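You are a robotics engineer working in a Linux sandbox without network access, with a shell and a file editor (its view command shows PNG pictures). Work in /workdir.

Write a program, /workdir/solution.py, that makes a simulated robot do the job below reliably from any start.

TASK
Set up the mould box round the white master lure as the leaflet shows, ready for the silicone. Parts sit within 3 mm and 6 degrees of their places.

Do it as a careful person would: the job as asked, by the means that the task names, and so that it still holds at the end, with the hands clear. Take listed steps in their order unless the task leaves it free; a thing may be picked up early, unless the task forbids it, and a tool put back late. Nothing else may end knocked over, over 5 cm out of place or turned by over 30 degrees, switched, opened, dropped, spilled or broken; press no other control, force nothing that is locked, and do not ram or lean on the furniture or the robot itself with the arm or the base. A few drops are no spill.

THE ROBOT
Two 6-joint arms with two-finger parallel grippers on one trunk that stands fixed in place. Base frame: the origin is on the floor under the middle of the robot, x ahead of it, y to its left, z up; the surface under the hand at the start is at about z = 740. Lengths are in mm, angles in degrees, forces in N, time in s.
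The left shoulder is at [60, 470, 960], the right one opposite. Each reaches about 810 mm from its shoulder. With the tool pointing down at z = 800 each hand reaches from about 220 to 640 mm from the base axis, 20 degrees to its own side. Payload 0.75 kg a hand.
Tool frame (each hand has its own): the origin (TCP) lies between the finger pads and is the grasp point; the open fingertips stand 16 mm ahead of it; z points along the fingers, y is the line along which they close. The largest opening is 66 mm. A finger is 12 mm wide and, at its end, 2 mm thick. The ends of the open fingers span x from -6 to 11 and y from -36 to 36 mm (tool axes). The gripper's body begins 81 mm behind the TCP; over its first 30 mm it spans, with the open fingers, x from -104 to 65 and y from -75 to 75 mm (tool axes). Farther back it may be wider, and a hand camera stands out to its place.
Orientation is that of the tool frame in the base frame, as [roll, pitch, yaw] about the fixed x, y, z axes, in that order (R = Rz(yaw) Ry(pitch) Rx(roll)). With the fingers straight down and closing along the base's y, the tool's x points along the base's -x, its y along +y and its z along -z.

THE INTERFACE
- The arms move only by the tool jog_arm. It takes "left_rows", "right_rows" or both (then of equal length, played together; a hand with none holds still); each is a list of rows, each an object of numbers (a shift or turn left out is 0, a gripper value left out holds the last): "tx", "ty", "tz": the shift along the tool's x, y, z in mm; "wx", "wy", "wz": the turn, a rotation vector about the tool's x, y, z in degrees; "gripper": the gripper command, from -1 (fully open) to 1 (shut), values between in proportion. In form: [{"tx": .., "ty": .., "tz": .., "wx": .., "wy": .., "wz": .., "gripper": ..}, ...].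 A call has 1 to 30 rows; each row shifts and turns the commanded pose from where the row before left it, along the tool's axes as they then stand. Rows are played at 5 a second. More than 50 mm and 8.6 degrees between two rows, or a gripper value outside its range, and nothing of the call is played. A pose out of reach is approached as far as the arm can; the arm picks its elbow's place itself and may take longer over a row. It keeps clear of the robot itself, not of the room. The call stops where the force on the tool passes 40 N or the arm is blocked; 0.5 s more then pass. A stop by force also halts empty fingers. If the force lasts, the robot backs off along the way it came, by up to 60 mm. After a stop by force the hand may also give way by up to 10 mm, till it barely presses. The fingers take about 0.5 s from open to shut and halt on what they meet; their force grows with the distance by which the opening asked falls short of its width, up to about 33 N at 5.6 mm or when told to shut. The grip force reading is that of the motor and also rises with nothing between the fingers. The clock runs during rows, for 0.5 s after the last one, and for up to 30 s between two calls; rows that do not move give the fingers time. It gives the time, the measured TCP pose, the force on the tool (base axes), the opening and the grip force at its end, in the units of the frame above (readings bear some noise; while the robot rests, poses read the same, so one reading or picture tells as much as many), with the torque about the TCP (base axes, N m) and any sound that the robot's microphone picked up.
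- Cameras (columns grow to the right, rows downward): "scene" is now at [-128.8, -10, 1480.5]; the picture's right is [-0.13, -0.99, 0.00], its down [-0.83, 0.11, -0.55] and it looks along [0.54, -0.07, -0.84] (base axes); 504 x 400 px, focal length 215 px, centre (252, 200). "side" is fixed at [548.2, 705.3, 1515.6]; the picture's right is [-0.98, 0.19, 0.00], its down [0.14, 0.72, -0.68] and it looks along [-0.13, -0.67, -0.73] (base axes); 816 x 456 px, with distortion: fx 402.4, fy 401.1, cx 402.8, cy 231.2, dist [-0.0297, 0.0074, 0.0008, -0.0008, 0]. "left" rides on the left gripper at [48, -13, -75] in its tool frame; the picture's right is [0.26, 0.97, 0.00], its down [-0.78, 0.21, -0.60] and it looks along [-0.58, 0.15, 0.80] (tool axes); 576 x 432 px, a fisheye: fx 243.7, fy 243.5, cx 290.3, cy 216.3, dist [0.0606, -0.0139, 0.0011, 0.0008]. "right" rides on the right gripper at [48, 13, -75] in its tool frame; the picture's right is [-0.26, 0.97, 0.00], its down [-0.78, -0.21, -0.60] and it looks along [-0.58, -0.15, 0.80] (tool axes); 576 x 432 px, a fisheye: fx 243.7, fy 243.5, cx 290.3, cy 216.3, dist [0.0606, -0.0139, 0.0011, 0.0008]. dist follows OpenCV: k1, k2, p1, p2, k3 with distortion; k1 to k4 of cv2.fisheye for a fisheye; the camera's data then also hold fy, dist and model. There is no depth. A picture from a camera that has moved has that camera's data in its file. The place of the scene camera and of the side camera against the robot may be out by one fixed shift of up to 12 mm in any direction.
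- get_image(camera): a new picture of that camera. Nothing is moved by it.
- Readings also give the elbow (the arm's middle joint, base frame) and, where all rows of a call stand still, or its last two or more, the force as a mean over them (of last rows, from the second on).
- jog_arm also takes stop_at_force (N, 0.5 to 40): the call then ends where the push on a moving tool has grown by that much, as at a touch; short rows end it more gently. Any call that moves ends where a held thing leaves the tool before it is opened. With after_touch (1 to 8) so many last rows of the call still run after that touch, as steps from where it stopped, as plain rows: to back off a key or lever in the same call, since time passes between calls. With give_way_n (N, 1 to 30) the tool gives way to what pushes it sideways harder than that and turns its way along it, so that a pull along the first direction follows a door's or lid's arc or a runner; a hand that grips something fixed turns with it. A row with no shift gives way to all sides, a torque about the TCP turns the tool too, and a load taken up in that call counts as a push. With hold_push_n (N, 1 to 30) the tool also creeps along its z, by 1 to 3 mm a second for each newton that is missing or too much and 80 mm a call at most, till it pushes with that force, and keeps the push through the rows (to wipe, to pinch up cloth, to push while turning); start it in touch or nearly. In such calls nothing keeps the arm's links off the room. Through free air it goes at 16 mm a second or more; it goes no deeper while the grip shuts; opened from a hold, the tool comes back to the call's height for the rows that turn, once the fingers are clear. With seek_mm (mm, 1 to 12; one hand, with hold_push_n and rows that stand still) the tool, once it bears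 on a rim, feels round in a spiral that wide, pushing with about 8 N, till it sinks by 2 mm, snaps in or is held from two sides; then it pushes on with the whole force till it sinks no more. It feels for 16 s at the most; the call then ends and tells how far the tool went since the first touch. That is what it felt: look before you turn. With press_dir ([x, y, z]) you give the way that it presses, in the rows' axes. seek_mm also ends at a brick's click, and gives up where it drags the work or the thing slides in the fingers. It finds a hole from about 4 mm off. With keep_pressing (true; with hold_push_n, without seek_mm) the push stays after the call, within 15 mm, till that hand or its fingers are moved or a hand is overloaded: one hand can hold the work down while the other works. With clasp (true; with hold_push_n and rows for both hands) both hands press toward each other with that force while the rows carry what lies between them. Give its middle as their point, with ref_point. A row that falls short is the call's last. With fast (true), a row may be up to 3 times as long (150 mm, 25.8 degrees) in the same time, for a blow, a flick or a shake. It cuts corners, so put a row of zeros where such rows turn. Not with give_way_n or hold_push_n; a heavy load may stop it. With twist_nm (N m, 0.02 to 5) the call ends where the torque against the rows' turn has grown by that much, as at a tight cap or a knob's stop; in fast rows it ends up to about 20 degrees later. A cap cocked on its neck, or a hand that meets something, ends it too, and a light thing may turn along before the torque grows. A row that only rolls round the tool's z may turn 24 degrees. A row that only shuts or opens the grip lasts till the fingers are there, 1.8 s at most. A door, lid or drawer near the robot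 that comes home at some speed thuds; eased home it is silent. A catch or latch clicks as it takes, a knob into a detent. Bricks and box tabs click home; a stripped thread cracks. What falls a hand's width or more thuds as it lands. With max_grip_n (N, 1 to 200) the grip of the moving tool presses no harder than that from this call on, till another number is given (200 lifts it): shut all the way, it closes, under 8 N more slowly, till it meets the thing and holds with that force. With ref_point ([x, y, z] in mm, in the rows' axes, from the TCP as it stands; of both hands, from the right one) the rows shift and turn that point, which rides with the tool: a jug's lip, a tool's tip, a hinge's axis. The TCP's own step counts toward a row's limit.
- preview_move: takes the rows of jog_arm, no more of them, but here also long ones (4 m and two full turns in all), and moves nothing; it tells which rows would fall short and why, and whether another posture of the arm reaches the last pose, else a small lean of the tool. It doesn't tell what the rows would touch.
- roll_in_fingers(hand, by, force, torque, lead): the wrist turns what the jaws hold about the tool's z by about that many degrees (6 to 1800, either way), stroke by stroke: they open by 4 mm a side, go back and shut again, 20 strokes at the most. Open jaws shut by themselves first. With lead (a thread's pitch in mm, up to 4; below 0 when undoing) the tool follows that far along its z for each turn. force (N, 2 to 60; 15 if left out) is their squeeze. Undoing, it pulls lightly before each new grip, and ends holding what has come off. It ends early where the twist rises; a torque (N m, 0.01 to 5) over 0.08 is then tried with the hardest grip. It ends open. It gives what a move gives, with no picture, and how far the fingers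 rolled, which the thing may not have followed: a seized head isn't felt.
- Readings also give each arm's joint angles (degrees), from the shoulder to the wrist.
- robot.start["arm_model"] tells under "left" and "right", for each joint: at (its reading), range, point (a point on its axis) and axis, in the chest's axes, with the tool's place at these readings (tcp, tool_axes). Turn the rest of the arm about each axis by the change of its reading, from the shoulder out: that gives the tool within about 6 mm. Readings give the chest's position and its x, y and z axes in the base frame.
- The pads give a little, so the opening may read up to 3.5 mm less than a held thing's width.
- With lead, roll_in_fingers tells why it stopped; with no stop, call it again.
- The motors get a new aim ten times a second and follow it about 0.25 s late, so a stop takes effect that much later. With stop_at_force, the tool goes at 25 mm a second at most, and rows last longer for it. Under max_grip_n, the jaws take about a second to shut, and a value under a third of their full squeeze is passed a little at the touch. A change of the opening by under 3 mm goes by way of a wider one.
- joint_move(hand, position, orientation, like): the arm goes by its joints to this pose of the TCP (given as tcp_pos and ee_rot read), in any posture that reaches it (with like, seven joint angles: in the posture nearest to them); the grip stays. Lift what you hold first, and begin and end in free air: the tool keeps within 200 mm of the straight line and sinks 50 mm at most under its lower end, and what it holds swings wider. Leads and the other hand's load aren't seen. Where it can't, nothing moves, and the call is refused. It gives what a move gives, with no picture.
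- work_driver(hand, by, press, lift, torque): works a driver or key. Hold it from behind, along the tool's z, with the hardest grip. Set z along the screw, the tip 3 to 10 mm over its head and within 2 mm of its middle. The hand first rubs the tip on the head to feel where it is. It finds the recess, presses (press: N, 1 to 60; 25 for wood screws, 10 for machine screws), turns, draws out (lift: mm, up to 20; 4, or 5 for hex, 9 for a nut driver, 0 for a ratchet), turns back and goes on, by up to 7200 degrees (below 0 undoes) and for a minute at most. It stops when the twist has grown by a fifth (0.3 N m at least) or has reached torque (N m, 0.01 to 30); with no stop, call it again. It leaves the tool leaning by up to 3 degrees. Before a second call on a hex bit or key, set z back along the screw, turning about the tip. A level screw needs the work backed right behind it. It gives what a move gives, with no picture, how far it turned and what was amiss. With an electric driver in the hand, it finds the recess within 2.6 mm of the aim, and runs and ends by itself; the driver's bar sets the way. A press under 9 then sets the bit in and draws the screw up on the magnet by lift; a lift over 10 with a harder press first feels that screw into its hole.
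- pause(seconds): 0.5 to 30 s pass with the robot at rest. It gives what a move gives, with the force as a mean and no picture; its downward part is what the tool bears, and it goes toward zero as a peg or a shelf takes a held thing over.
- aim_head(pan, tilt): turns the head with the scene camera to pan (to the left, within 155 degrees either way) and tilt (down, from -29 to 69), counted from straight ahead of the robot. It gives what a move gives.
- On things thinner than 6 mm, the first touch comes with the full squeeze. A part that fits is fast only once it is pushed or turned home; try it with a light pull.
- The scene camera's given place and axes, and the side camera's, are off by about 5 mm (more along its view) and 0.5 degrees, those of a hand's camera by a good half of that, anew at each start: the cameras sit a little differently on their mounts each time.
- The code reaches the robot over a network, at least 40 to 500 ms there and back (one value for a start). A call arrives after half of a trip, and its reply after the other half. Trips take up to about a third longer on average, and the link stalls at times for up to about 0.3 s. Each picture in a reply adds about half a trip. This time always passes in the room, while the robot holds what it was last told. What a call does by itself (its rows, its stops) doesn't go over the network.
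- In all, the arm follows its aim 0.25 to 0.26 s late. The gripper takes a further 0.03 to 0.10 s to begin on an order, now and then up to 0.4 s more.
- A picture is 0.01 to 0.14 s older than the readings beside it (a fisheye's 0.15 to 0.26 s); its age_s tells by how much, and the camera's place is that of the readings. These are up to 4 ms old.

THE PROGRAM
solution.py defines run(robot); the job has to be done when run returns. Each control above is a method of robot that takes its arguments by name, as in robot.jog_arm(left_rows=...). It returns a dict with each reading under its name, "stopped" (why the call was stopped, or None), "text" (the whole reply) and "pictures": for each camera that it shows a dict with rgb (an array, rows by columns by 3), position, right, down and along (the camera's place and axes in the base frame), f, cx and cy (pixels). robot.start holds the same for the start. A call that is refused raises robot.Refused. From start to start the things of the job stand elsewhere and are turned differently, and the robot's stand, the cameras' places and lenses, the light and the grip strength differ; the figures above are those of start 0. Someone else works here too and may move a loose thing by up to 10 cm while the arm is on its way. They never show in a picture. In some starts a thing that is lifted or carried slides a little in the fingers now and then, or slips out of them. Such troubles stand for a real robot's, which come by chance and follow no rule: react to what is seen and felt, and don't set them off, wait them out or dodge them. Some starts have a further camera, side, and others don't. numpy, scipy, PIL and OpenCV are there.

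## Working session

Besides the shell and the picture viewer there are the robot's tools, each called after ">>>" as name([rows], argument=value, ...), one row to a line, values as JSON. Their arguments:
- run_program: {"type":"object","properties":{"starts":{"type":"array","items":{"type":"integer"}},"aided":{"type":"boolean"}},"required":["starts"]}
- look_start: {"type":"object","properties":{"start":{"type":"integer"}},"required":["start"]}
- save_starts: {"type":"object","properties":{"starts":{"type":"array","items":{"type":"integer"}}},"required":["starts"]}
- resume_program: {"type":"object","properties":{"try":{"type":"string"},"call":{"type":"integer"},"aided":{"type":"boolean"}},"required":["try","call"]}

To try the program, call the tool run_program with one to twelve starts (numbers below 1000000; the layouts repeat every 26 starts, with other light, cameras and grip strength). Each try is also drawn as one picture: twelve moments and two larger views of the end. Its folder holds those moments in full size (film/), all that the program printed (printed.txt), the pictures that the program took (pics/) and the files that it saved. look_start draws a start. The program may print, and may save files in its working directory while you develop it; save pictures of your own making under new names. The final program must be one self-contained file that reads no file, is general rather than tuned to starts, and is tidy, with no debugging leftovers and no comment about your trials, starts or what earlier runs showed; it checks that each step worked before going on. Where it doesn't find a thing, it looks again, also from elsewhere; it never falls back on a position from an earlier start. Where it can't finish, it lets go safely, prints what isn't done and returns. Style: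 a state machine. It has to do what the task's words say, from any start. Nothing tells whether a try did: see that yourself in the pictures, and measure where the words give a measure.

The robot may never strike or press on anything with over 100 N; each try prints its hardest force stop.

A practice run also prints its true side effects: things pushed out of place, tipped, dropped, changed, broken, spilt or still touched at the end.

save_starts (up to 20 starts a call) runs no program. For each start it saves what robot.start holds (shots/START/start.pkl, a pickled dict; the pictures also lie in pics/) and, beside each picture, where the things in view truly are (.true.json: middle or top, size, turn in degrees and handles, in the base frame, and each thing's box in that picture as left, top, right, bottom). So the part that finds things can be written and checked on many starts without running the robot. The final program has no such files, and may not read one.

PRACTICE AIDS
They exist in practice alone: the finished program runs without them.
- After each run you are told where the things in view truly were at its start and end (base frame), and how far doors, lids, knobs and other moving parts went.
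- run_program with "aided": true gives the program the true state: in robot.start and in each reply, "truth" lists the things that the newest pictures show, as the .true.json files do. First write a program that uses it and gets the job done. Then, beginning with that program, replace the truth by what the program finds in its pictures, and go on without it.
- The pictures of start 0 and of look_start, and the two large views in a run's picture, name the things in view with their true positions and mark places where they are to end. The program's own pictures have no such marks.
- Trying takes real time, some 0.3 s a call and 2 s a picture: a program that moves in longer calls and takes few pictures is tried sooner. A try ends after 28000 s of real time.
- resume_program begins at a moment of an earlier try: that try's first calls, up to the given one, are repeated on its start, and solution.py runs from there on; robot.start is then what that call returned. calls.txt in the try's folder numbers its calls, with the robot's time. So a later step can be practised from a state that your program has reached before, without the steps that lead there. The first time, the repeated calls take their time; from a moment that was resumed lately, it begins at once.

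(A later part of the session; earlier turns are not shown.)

```bash
cd /workdir && wc -l parts/*.py && cat build.sh
```

```text
   169 parts/10_math.py
   156 parts/20_shapes.py
   104 parts/25_parts.py
   173 parts/30_vision.py
   227 parts/40_scene.py
   176 parts/50_arm.py
    92 parts/55_calibration.py
   263 parts/57_finder.py
   322 parts/60_planner.py
   587 parts/70_job.py
   118 parts/90_dev.py
  2387 total
#!/bin/bash
cd /workdir; if [ "$1" = final ]; then cat parts/[0-8]*.py > solution.py; else cat parts/[0-9]*.py > solution.py; echo "DEV.update($1)" >> solution.py; fi; python3 -m py_compile solution.py && wc -l solution.py
```

```bash
cd /workdir && cat parts/70_job.py
```

```text
# ---------------------------------------------------------------- the job

State = enum.Enum('State', 'SURVEY CHOOSE SEARCH APPROACH GRASP CARRY HAND_OVER SEAT SET_DOWN CHECK ALIGN EXAMINE INSPECT RECOVER FINISH DONE')
FIRST_LOOKS = ((300, 470, 960, 0, -5), (500, 460, 940, 0, 5), (540, 300, 950, 0, 15), (470, 150, 940, 10, 10),
               (330, 170, 950, 10, -5), (390, 320, 940, 0, -5))
COUNTS = collections.Counter(place.kind for places in places_in_order() for place in places)
MOST_CHOICES, MOST_SETBACKS, MOST_TAPS, MOST_CARRIES, MOST_ALIGNINGS, MOST_TURNINGS = 120, 24, 10, 4, 4, 4
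LOOSE_GRIP, LIGHT_GRIP = 2, 8
FIRM, SLIDING, PIVOTING = (1, .5, 1, 1, 1.5, 1), (4, .5, 5, 1, 1.5, 1), (4, .5, 5, 1, 10, 1)
# The bed's way into its recess: x, y and z of its leading corner from the seat, then its roll and pitch.
TUCK = ((-3.5, -3.5, 5, 4, 2), (-3.5, -3.5, -3, 4, 2), (3.5, -3.5, -5, 4, 1), (3.5, 3, -5, 3, 0), (3, 3, -5, 0, 0))
# A wall's way into its grooves: x of its leading corner from the seat, z from the post's top, the share of its pitch,
# and the end that has to be in line with its groove before going on.
FEED = ((4.5, 4, 1, 0), (4.5, -7, 1, -1), (-4, -8, 1, 0), (-4, -7, 0, 1), (0, -9, 0, 0))


def misfit(kind, T, seat):
    """The shift, and the turn about its middle, that bring a part to the nearest form of its seat."""
    if kind.name == 'peg':
        return np.r_[seat[:3, 3] - T[:3, 3], rotvec(turn_onto(T[:3, 2], seat[:3, 2]))]
    turn = min((rotvec((seat @ S)[:3, :3] @ T[:3, :3].T) for S in kind.symmetries), key=norm)
    return np.r_[seat[:3, 3] - T[:3, 3], turn]


def foot_moves(kind, T, off):
    """How far a step moves the underside of a part sideways, and how far down, at the most."""
    foot = kind.cloud @ T[:3, :3].T
    moves = off[:3] + np.cross(np.radians(off[3:]), foot[foot[:, 2] < foot[:, 2].min() + 5])
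    return norm(moves[:, :2], axis=1).max(), -moves[:, 2].min()


def coverage(scene, views, points, but=()):
    """How well each point has been seen: 1 for each clear view from near by."""
    things = scene.things(but)
    return sum((view.sees(points, things) * np.minimum(300 / norm(points - view.eye, axis=1), 1) ** 4 for view in views), np.zeros(len(points)))


class Job:
    def __init__(self, robot):
        self.robot, self.scene = robot, Scene()
        self.arms = [Arm(robot, hand) for hand in HANDS]
        self.arm, self.calibration, self.drift = self.arms[0], None, np.eye(4)
        self.part, self.place, self.take, self.spot, self.passed = None, None, None, None, False
        self.leave, self.seat_pose, self.astray = None, None, 0.
        self.choices, self.setbacks, self.carries, self.alignings, self.turnings = 0, 0, 0, 0, 0
        self.unsure, self.doubted, self.wanted, self.sought, self.lost = False, [], None, set(), {}

    def run(self):
        state = State.SURVEY
        while state is not State.DONE:
            try:
                state = getattr(self, state.name.lower())()
            except (Setback, self.robot.Refused) as trouble:
                print(f'{state.name}: {trouble}')
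                self.setbacks, self.unsure = self.setbacks + 1, True
                state = State.DONE if state is State.FINISH else State.RECOVER if self.setbacks < MOST_SETBACKS + 4 else State.FINISH
        for place in self.scene.places:
            if not place.part:
                print(f'Not done: a {place.kind.name} is not in its place.')

    # ---- moving and looking

    def other(self, arm):
        return self.arms[arm is self.arms[0]]

    def in_way(self, arm):
        """Everything that the arm could run into."""
        other = self.other(arm)
        return self.scene.things([arm.part, other.part]) + other.things()

    def go(self, arm, goal, **options):
        self.arm = arm
        if not arm.follow(route(self.in_way(arm), arm, goal), **options):
            raise Setback('the arm was stopped on its way')

    def travel(self, arm, tool):
        other = self.other(arm)
        if not other.part and np.abs(other.joints - other.home).max() > 5:
            self.go(other, other.home, rest=0)
        self.go(arm, arm.joints_for(tool))

    def slide(self, tool, **options):
        if not self.arm.slide(tool, **options):
            raise Setback('the hand was stopped')

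    def look_at(self, points, distances, arms=None, but=(), eye=None):
        found = viewpoint(self.scene, arms or self.arms, points, distances, but, eye)
        if not found:
            raise Setback('there is no place to look from')
        self.travel(*found)
        self.arm.grip(FULLY_OPEN)
        return self.arm.look()

    def look_over(self, points, views, count, distances=(200, 280), but=()):
        """Adds views of those points that have been seen least."""
        for _ in range(count):
            seen = coverage(self.scene, views, points, but)
            views.append(self.look_at(points[seen <= max(.5, np.percentile(seen, 25))], distances, but=but))

    def table_points(self):
        """Points a little above whatever is on the table."""
        points = apply(self.scene.pose_of('room'), list(itertools.product(range(15, 500, 35), range(80, 1170, 35), [22])))
        points[:, 2] += (Obstacles([self.scene.fixtures['plate']]).floor(points) > 0) * 32
        return points[Obstacles(self.scene.things()).distance(points) > 8]

    def calibrate(self, views, tries=0):
        """Takes the views into the calibration, or into the best borne out of so many fresh ones."""
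        landmarks = self.calibration.landmarks
        fresh = [Calibration(self.arms, landmarks).take_in(views) for _ in range(tries)]
        self.calibration = max(fresh, key=lambda calibration: calibration.support) if fresh else self.calibration.take_in(views)
        self.calibration.adopt()
        self.scene.fixtures.update({name: (shape, self.calibration.pose_of(name)) for name, shape in LANDMARKS.items()})
        self.scene.parts = [Part(kind, self.scene.pose_of('walls board') @ T, 'walls board') for kind, T in RACK]

    def around(self, but):
        """The things near the plate, where the working arm sees them."""
        return [(shape, self.drift @ T) for shape, T in self.scene.things(['room', 'robot', *but])]

    def anchor(self, view):
        """Finds the plate in a view; the drift then leads from the scene to where this arm sees it."""
        plate, arm, (shape, seated) = self.scene.pose_of('plate'), view.arm, self.scene.assembly()
        blockers = self.around(['plate', arm.part, *seated]) + ([(arm.part.kind.shape, view.tool @ arm.hold)] if arm.part else [])
        T, match = self.drift @ plate, Match(plate)
        for scale, tries in ((1, 1), (1, 2), (3, 3)):
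            if match.score < .8:
                spread = upright_spread(T, scale * np.array([2.5, 2.5, 1.5, .5, .5, .7]))
                match = max(match, locate(shape, T, [view], spread, blockers, tries), key=merit)
        if match.score < .55 or match.count < 50:
            return False
        moved = gap(plate, match.pose) * FLAT
        if norm(moved * (1, 1, 0, 0, 0, 2)) > (6 if arm.part else 2.5):
            self.scene.move('plate', plate @ step(moved))
        self.drift = match.pose @ inv(self.scene.pose_of('plate'))
        return True

    def on_plate(self, view):
        """The view, placed by where it shows the plate."""
        self.anchor(view)
        view = copy.copy(view)
        view.pose = inv(self.drift) @ view.pose
        return view

    def forget(self, part):
        self.lost[part.kind] = part.pose[:3, 3]
        self.sought.discard(part.kind)
        self.scene.parts.remove(part)

    def judge(self, part, views):
        """The match for a part that should be in its place, and whether it is there."""
        sigmas = (3, 1, .5, 3, 1, 1) if part.kind.name == 'lure' else (1.5, 1.5, 1, 1.5, 1.5, 1.5)
        match = locate(part.kind.shape, part.pose, views, spread_about(part.pose, part.pose, sigmas), self.scene.things([part]), tries=3)
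        off = misfit(part.kind, match.pose, part.pose)
        aside, raised_by = foot_moves(part.kind, part.pose, off)
        sunk = part.kind.name != 'bed' or bool(part.place) or (aside < 2 and raised_by < 1.4)
        hidden = bool(part.place) and match.count < 12
        return match, hidden or match.score > .35 and norm(off[:3]) < 3 and norm(off[3:]) < 6 and sunk

    def take_back(self, part, match):
        """Counts a part as loose again."""
        if part.place:
            part.place.part, part.place = None, None
        part.on = None
        if match.score > .5:
            part.pose = match.pose
        else:
            self.forget(part)

    # ---- gripping

    def come_up(self, stop, way):
        """Brings the open hand in front of its grip, back along the given way, and takes a view."""
        arm, hover = stop.arm, shift(way * RISE) @ stop.tool
        roomy = Obstacles(self.in_way(arm)).from_fingers([hover], FULLY_OPEN) > 10
        if not roomy:
            arm.grip(stop.opening)
        self.travel(arm, hover)
        arm.grip(FULLY_OPEN if roomy else stop.opening)
        return arm.look()

    def close_on(self, stop, way):
        """Goes the rest of the way and grips; returns how the part may now lie in the fingers, or nothing if they missed it."""
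        arm, part = stop.arm, self.part
        arm.grip(stop.opening)
        for distance in (30, 16, 5, 0):
            self.slide(shift(way * distance) @ stop.tool, free=distance > 5)
        blockers = self.scene.things([part]) + self.other(arm).things()[:3]
        match = locate(part.kind.shape, stop.pose, [arm.look()], upright_spread(stop.pose, (1.5, 1.5, .5, .5, .5, 1)), blockers)
        seen = (match.pose if match.score > .4 else stop.pose) @ inv(stop.pose) @ stop.tool
        for opening in (0, min(FULLY_OPEN, stop.width + 10), 0) if stop.askew.any() else (0,):
            arm.grip(opening)
        if not max(stop.width - 6, 1.5) < arm.opening < min(stop.width + 5 + norm(stop.askew) / 2, FULLY_OPEN - 1):
            return []
        off = at_tip(gap(arm.tool @ shift(TIP), seen @ shift(TIP)) * (1, 0, 1, 0, 1, 0))
        holds = [off @ at_tip(-stop.askew * share) @ inv(stop.grip) for share in np.linspace(0, 1, 1 + int(norm(stop.askew) / 4))]
        arm.part, arm.width, arm.hold, arm.gripped, part.on = part, stop.width, holds[0], holds[0], None
        return holds

    def fit_hold(self, view, hold, sigmas, tries=2):
        T, part = view.tool @ hold, self.arm.part
        return locate(part.kind.shape, T, [view], spread_about(T, view.tool @ shift(TIP), sigmas), self.around([part]), tries)

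    def check_hold(self, view):
        """Measures how the part lies in the fingers; it counts as having slid only where the picture plainly says so."""
        arm = self.arm
        if not arm.holding:
            raise Setback('the part is no longer in the fingers')
        best = firm = self.fit_hold(view, arm.gripped, FIRM)
        for sigmas, pivots, margin in ((SLIDING, [0], .13), (PIVOTING, [0] + [20, -20, 45, -45] * int(firm.score < .55), .2)):
            moved = max((self.fit_hold(view, at_tip(np.r_[0, 0, 0, 0, pivot, 0]) @ arm.gripped, sigmas, 4) for pivot in pivots), key=merit)
            if moved.score > best.score + margin + 2 / (firm.count + 1) and moved.count > firm.count / 2:
                best = moved
        if best is not firm:
            arm.hold = arm.gripped = inv(view.tool) @ best.pose
        elif firm.score > .3:
            arm.hold = inv(view.tool) @ firm.pose

    def let_go(self):
        arm = self.arm
        arm.grip(self.leave.opening)
        arm.part = None
        self.slide(shift(0, 0, RISE) @ arm.tool)

    def withdraw(self, arm):
        """Takes the empty hand away from the other one."""
        for tool in drawn_back(arm, arm.tool):
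            arm.slide(tool)

    # ---- seating

    def observe_seat(self):
        view = self.arm.look()
        self.check_hold(view)
        self.anchor(view)
        return self.drift @ self.scene.base_of(self.place) @ self.seat_pose

    def offset(self, T):
        """The step that would bring the held part to the pose."""
        return misfit(self.part.kind, self.arm.tool @ self.arm.hold, T)

    def tool_for(self, T, height):
        """The tool pose that holds the part so high over the pose."""
        return nudge(self.arm.tool @ self.arm.hold, self.offset(shift(0, 0, height) @ T)) @ inv(self.arm.hold)

    def hover(self, T, height):
        for _ in range(3):
            if not self.arm.poise(self.tool_for(T, height)):
                raise Setback('the hand was stopped')
            off = self.offset(shift(0, 0, height) @ T)
            if foot_moves(self.part.kind, T, off)[0] < .9 and abs(off[2]) < 2:
                break

    def sink(self, T, start):
        """Lowers the part lightly toward the pose, rim by rim, until it is held up."""
        kind = self.part.kind
        levels = sorted([rim - 4 for rim in kind.rims] + [36, 27, 18] * kind.wall + [-2], reverse=True)
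        for level in (level for level in levels if level < start):
            clear = self.place.outward(self.scene.pose_of('plate')) * 1.2 * (kind.wall and 0 < level < 20)
            self.slide(self.tool_for(shift(clear) @ T, level), free=False)
            if kind.wall and level > 0:
                self.check_hold(self.arm.look())
            if -self.offset(T)[2] > level + 2.3 + kind.wall:
                break

    def feed_in(self, seat):
        """Leads a wall's near corner down beside its post and into the groove, then its far corner; tells whether both went in."""
        kind, arm = self.part.kind, self.arm
        half, _, low = np.abs(kind.cloud).max(0)
        corner = shift(-half, 0, 5 - low)
        if -self.offset(seat)[2] < kind.rims[0] + 3:
            self.slide(self.tool_for(seat, kind.rims[0] + 8))
        for x, z, share, end in FEED:
            T = seat @ corner @ pose(ry(-kind.pitch * share), (x, 0, kind.rims[0] + z)) @ inv(corner)
            for _ in range(3):
                self.slide(T @ inv(arm.hold), free=end < 0 or z > 0)
                _, aside, above = apply(inv(T) @ arm.tool @ arm.hold, (end * half, 0, 0))
                if not end or abs(aside) < .9 and above < 2.5:
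                    break
            if end and above > 3.2:
                return False
        return True

    def tap_in(self, seat):
        """Lowers the part until it enters, taking new aim each time that it meets a rim."""
        kind, stands = self.part.kind, []
        height = kind.rims[0]
        for tap in range(MOST_TAPS):
            if norm(gap(shift(TIP), self.arm.hold @ self.leave.grip @ shift(TIP))) > 10:
                raise Setback(f'the {kind.name} has slid in the fingers')
            target = shift(rz(137 * tap) @ X * .15 * tap * (tap > 2)) @ seat
            if not kind.wall or height < kind.rims[0]:
                self.hover(target, height + 3)
                self.sink(target, height)
            elif self.feed_in(target):
                self.sink(target, height - 10)
            seat = self.observe_seat()
            height = -self.offset(seat)[2]
            stands += [height] * int(height < kind.rims[-1] - 1.5)
            centred = not kind.drop or norm(self.offset(seat)[:2]) < 1.2 + .4 * tap
            if height < kind.rims[-1] / (2 + 2 * kind.wall) + kind.drop and centred or len(stands) > 2 and np.ptp(stands[-3:]) < 1.5:
                return
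            height = kind.rims[0] if tap % 4 == 3 else min([rim for rim in kind.rims if rim > height - 3] or kind.rims[:1])
        self.place = None
        raise Setback(f'the {kind.name} would not go into its place')

    def tuck_in(self, seat):
        """Leads the bed in by its far corner, loosely held: along to the end of the recess, over to its side, and flat."""
        along, across, _ = -np.sign(apply(inv(seat), shoulder(self.arm.hand)))
        corner = shift(100 * along, 29 * across, -BED_TOP)
        for count, (x, y, z, roll, pitch) in enumerate(TUCK):
            T = seat @ corner @ pose(rx(-roll * across) @ ry(pitch * along), (x * along, y * across, z)) @ inv(corner)
            self.slide(T @ inv(self.arm.hold), free=z > 0)
            if count == 1:
                self.arm.grip(0, LOOSE_GRIP)

    # ---- the states

    def survey(self):
        views = []
        for arm in self.arms:
            arm.settle(arm.home)
        for arm in self.arms:
            own, side = [], HANDS[arm.hand]
            for x, y, z, yaw, lean in FIRST_LOOKS:
                arm.follow([inverse(arm.hand, pose(rz(side * yaw) @ ry(-lean) @ DOWN, (x, -side * y, z)))])
                own.append(arm.look())
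            arm.follow([arm.home], rest=0)
            calibrate_mount(arm, own)
            arm.tint = table_tint([arm.place_view(view) for view in own])
            views += own
        self.calibration = Calibration(self.arms, rough_landmarks(views))
        self.calibrate(views)
        find_surroundings(self.scene, [view.arm.place_view(view) for view in views])
        plate = apply(self.scene.pose_of('plate'), PLATE.creases[::8, :3])
        views += [self.look_at(plate, (200, 280), [arm], ['plate']) for arm in self.arms for _ in range(2)]
        self.calibrate(views, 3)
        find_surroundings(self.scene, [view.arm.place_view(view) for view in views])
        points = self.table_points()
        for _ in range(6):
            unseen = points[coverage(self.scene, views, points) < .8]
            if len(unseen) < 6:
                break
            views.append(self.look_at(unseen, (220, 280)))
            self.calibrate(views[-1:])
        views = [view.arm.place_view(view) for view in views]
        for kind in COUNTS:
            if not kind.wall:
                self.scene.parts += [Part(kind.name, match.pose) for match in find_parts(self.scene, kind, views, COUNTS[kind])]
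        return State.CHOOSE

    def choose(self):
        self.choices += 1
        if self.choices > MOST_CHOICES or self.setbacks > MOST_SETBACKS:
            return State.FINISH
        if self.doubted:
            self.part = self.doubted.pop()
            self.place = self.part.place
            return State.CHECK
        if self.unsure:
            return State.INSPECT
        places = self.scene.next_places()
        if not places:
            return State.FINISH
        for self.wanted in COUNTS:
            if self.wanted not in self.sought and len(self.scene.parts_of(self.wanted)) < COUNTS[self.wanted]:
                return State.SEARCH
        self.wanted = places[0].kind
        parts = [part for part in self.scene.parts_of(self.wanted) if not part.place]
        if not parts:
            return State.SEARCH
        errand = plan(self.scene, self.arms, parts, places) or plan_clearing(self.scene, self.arms, parts[0])
        if not errand:
            self.forget(parts[0])
            raise Setback(f'no way was found to move the {self.wanted.name}')
        self.part, self.place, self.take, self.spot, self.passed = errand
        self.drift, self.carries = np.eye(4), 0
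        return State.APPROACH

    def search(self):
        kind, views, points = self.wanted, [], self.table_points()
        self.sought.add(kind)
        near = norm(points - self.lost.get(kind, np.inf), axis=1) < 140
        for region, looks, least in [(points[near], 3, .55)] * int(near.any()) + [(points, 4, .55), (points, 4, .5), (points, 4, .42)]:
            self.look_over(region, views, looks)
            missing = COUNTS[kind] - len(self.scene.parts_of(kind))
            found = [match for match in find_parts(self.scene, kind, views, missing, (False, True)) if match.score > least]
            self.scene.parts += [Part(kind.name, match.pose, tumbled=True) for match in found]
            if len(found) == missing:
                return State.CHOOSE
        print(f'A {kind.name} was not found.')
        self.setbacks += 5
        return State.CHOOSE

    def approach(self):
        part, planned, view = self.part, self.part.pose, self.come_up(self.take, Z)
        match = relocate(self.scene, part, [view], 1.2 if part.on == 'walls board' and follow_board(self.scene, part.on, view) else 3.5)
        if match.score < (.5 if part.kind.wall else .4):
            self.forget(part)
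            print(f'The {part.kind.name} is not where it was.')
            return State.CHOOSE
        moved = misfit(part.kind, planned, match.pose)
        part.pose = nudge(planned, moved)
        self.take = self.take._replace(pose=part.pose @ inv(planned) @ self.take.pose)
        return State.GRASP if norm(moved[:3]) < 7 and norm(moved[3:]) < 12 else State.CHOOSE

    def grasp(self):
        arm, holds = self.arm, self.close_on(self.take, Z)
        if not holds:
            self.forget(self.part)
            raise Setback(f'the {self.part.kind.name} was not gripped')
        self.slide(shift(0, 0, RISE) @ arm.tool)
        view = arm.look()
        if len(holds) > 1:
            arm.gripped = inv(view.tool) @ max((self.fit_hold(view, hold, (1, 1, 1, 1.5, 1.5, 1.5)) for hold in holds), key=merit).pose
        self.check_hold(view)
        return State.CARRY

    def carry(self):
        """Takes the part to its seat if the hand can; else to the other hand or to a spot on the table."""
        arm, part, kind = self.arm, self.part, self.part.kind
        around, held = Obstacles(self.scene.things([part])), Stop(arm, None, inv(arm.hold), None, arm.width, None)
        self.carries += 1
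        if self.place and self.spot is None and self.carries <= MOST_CARRIES:
            seats = self.scene.seats(self.place)
            self.leave = not self.passed and Station(kind, seats, [arm], around, LEAVING, held).cheapest()
            if self.leave:
                self.travel(arm, shift(0, 0, kind.rise) @ self.leave.tool)
                return State.SEAT
            if self.passed or kind.wall:
                seat = Station(kind, seats, self.arms, around, LEAVING)
                _, _, self.leave, take = plan_hand_over(self.scene, part, [(0, held)], self.other(arm), seat)
                if take:
                    self.travel(arm, self.leave.tool)
                    self.take = take
                    return State.HAND_OVER
        self.leave = self.spot is not None and Station(kind, [self.spot], [arm], around, LEAVING, held).cheapest()
        self.leave = self.leave or Station(kind, free_spots(self.scene, part), [arm], around, LEAVING, held).cheapest()
        if not self.leave:
            raise Setback(f'there is no spot for the {kind.name}')
        self.travel(arm, shift(0, 0, RISE) @ self.leave.tool)
        return State.SET_DOWN

    def hand_over(self):
        giver, kind = self.arm, self.part.kind
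        self.check_hold(giver.look())
        take = self.take._replace(pose=giver.tool @ giver.hold @ inv(self.leave.pose) @ self.take.pose)
        way = -take.tool[:3, 2]
        self.travel(take.arm, drawn_back(take.arm, take.tool)[1])
        view = self.come_up(take, way)
        match = locate(kind.shape, take.pose, [view], upright_spread(take.pose, (2.5, 2.5, 2.5, 1, 1, 1)), giver.things()[:3], 4)
        if match.score < .4 or not self.close_on(take._replace(pose=match.pose), way):
            raise Setback(f'the other hand did not get hold of the {kind.name}')
        giver.grip(self.leave.opening)
        giver.part, self.passed = None, False
        self.withdraw(giver)
        self.check_hold(take.arm.look())
        return State.CARRY

    def seat(self):
        part = self.part
        self.seat_pose = inv(self.scene.base_of(self.place)) @ self.leave.pose
        self.slide(self.tool_for(self.observe_seat(), part.kind.rims[0] + 9))
        (self.tuck_in if part.kind.name == 'bed' else self.tap_in)(self.observe_seat())
        part.pose, part.on = self.scene.base_of(self.place) @ self.seat_pose, 'plate'
        self.let_go()
        return State.CHECK

    def set_down(self):
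        arm, spot = self.arm, self.leave.pose
        self.check_hold(arm.look())
        for height in (16, 5, -2):
            self.slide(self.tool_for(spot, height), free=height > 5)
        self.part.pose, self.place = shift(-self.offset(spot)[:2], 0) @ spot, None
        self.let_go()
        return State.CHECK

    def check(self):
        part, place, kind, view = self.part, self.place, self.part.kind, self.arm.look()
        if not place:
            match = relocate(self.scene, part, [view], 3)
            if match.score < (.5 if kind.wall else .4):
                self.forget(part)
                raise Setback(f'the {kind.name} did not stay where it was set down')
            part.pose = match.pose
            return State.CHOOSE
        match, seated = self.judge(part, [self.on_plate(view)])
        if not seated or part.place or kind.name == 'lure':
            view = self.look_at(apply(part.pose, kind.cloud), np.array([120, 160]) + kind.shape.radius / 2, but=[part])
            match, seated = self.judge(part, [self.on_plate(view)])
        self.astray = gap(part.pose, match.pose)[0]
        if kind.name == 'lure' and match.score > .5 and 1.6 < abs(self.astray) < 15 and self.alignings < MOST_ALIGNINGS:
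            return State.ALIGN
        if not seated:
            self.take_back(part, match)
            raise Setback(f'the {kind.name} does not sit in its place')
        if kind.name == 'peg' and part.tumbled and self.turnings < MOST_TURNINGS:
            return State.EXAMINE
        if kind.name == 'bed' and not part.place:
            part.pose = part.pose @ step(gap(part.pose, match.pose) * FLAT / 2)
        newly, part.place, place.part = not part.place, place, part
        self.unsure = self.unsure or newly and not self.scene.next_places()
        return State.CHOOSE

    def align(self):
        """Slides the lure along its cavity, held lightly with the fingertips on the bed."""
        part, seat = self.part, self.part.pose
        stop = Station(part.kind, [seat], self.arms, Obstacles(self.scene.things([part])), LEAVING).cheapest()
        self.alignings += 1 if stop else MOST_ALIGNINGS
        if stop:
            self.anchor(self.come_up(stop, Z))
            arm, over = stop.arm, apply(inv(seat) @ stop.tool, FINGER_CLOUD)[:, 2].min() + LURE_RISE
            arm.grip(stop.opening)
            for height in (20, 6, -1):
                self.slide(shift(seat[:3, 0] * self.astray + Z * (height - over)) @ self.drift @ stop.tool, free=height > 5)
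            arm.grip(0, LIGHT_GRIP)
            for _ in range(3):
                if abs(self.astray) > .8 and arm.slide(shift(seat[:3, 0] * -self.astray) @ arm.tool, free=False):
                    self.astray = gap(seat, self.judge(part, [self.on_plate(arm.look())])[0].pose)[0]
            self.leave = stop
            self.let_go()
        return State.CHECK

    def examine(self):
        """Looks down on a seated peg that has tumbled before; one that stands on its chamfered end is taken out again."""
        part, evidence = self.part, 0.
        top = apply(part.pose, np.insert(circle(4), 2, 11, 1))
        for x, y in circle(20, count=8):
            view = self.on_plate(self.look_at(top, (110, 110), but=[part], eye=top.mean(0) + (x, y, 108)))
            match, _ = self.judge(part, [view])
            evidence += chamfer_evidence(match.pose, view)
            if abs(evidence) > .25:
                break
        if evidence > 0:
            part.tumbled = False
            return State.CHECK
        self.turnings += 1
        self.take_back(part, Match(part.pose @ pose(rx(180)), score=1))
        return State.CHOOSE

    def inspect(self):
        placed, views = [part for part in self.scene.parts if part.place], []
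        self.look_over(apply(self.scene.pose_of('plate'), PLATE.creases[::8, :3]), views, 2, (190, 250), ['plate', *placed])
        self.drift = np.eye(4)
        if not any(self.anchor(view) for view in views):
            self.look_over(self.table_points(), views, 4)
            find_plate(self.scene, views)
            raise Setback('the plate is not where it was')
        views = [self.on_plate(view) for view in views]
        uncovered = [part for part in placed if part.kind.name != 'bed' or len(placed) == 1]
        self.unsure, self.doubted = False, [part for part in uncovered if not self.judge(part, views)[1]]
        return State.CHOOSE

    def recover(self):
        if 'room' not in self.scene.fixtures:
            return State.SURVEY
        meeting = norm(self.arms[0].tool[:3, 3] - self.arms[1].tool[:3, 3]) < 200
        for arm in self.arms:
            if arm.part and not arm.holding:
                arm.part.pose = arm.tool @ arm.hold
                self.scene.dropped.add(arm.part.kind)
                self.forget(arm.part)
                arm.part = None
            if not arm.part and (meeting or arm is self.arm):
                arm.grip(min(FULLY_OPEN, arm.opening + 8))
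                if meeting:
                    self.withdraw(arm)
        arm = self.arm = next((arm for arm in self.arms if arm.part), self.arm)
        arm.slide(arm.tool_at(raised(arm, arm.joints, CRUISE)))
        arm.settle(arm.joints)
        self.spot = None
        return State.CARRY if arm.part else State.CHOOSE

    def finish(self):
        arm = self.arm
        if arm.part:
            points = apply(arm.tool @ arm.hold, arm.part.kind.cloud)
            drop = (points[:, 2] - np.maximum(Obstacles(self.scene.things([arm.part])).floor(points), TABLE)).min()
            arm.slide(shift(0, 0, -drop) @ arm.tool, free=False)
            arm.grip(min(FULLY_OPEN, arm.opening + 10))
            arm.part = None
        for arm in self.arms:
            arm.slide(arm.tool_at(raised(arm, arm.joints, CRUISE + 40)))
            arm.follow([arm.home])
        return State.DONE


def run(robot):
    Job(robot).run()
```

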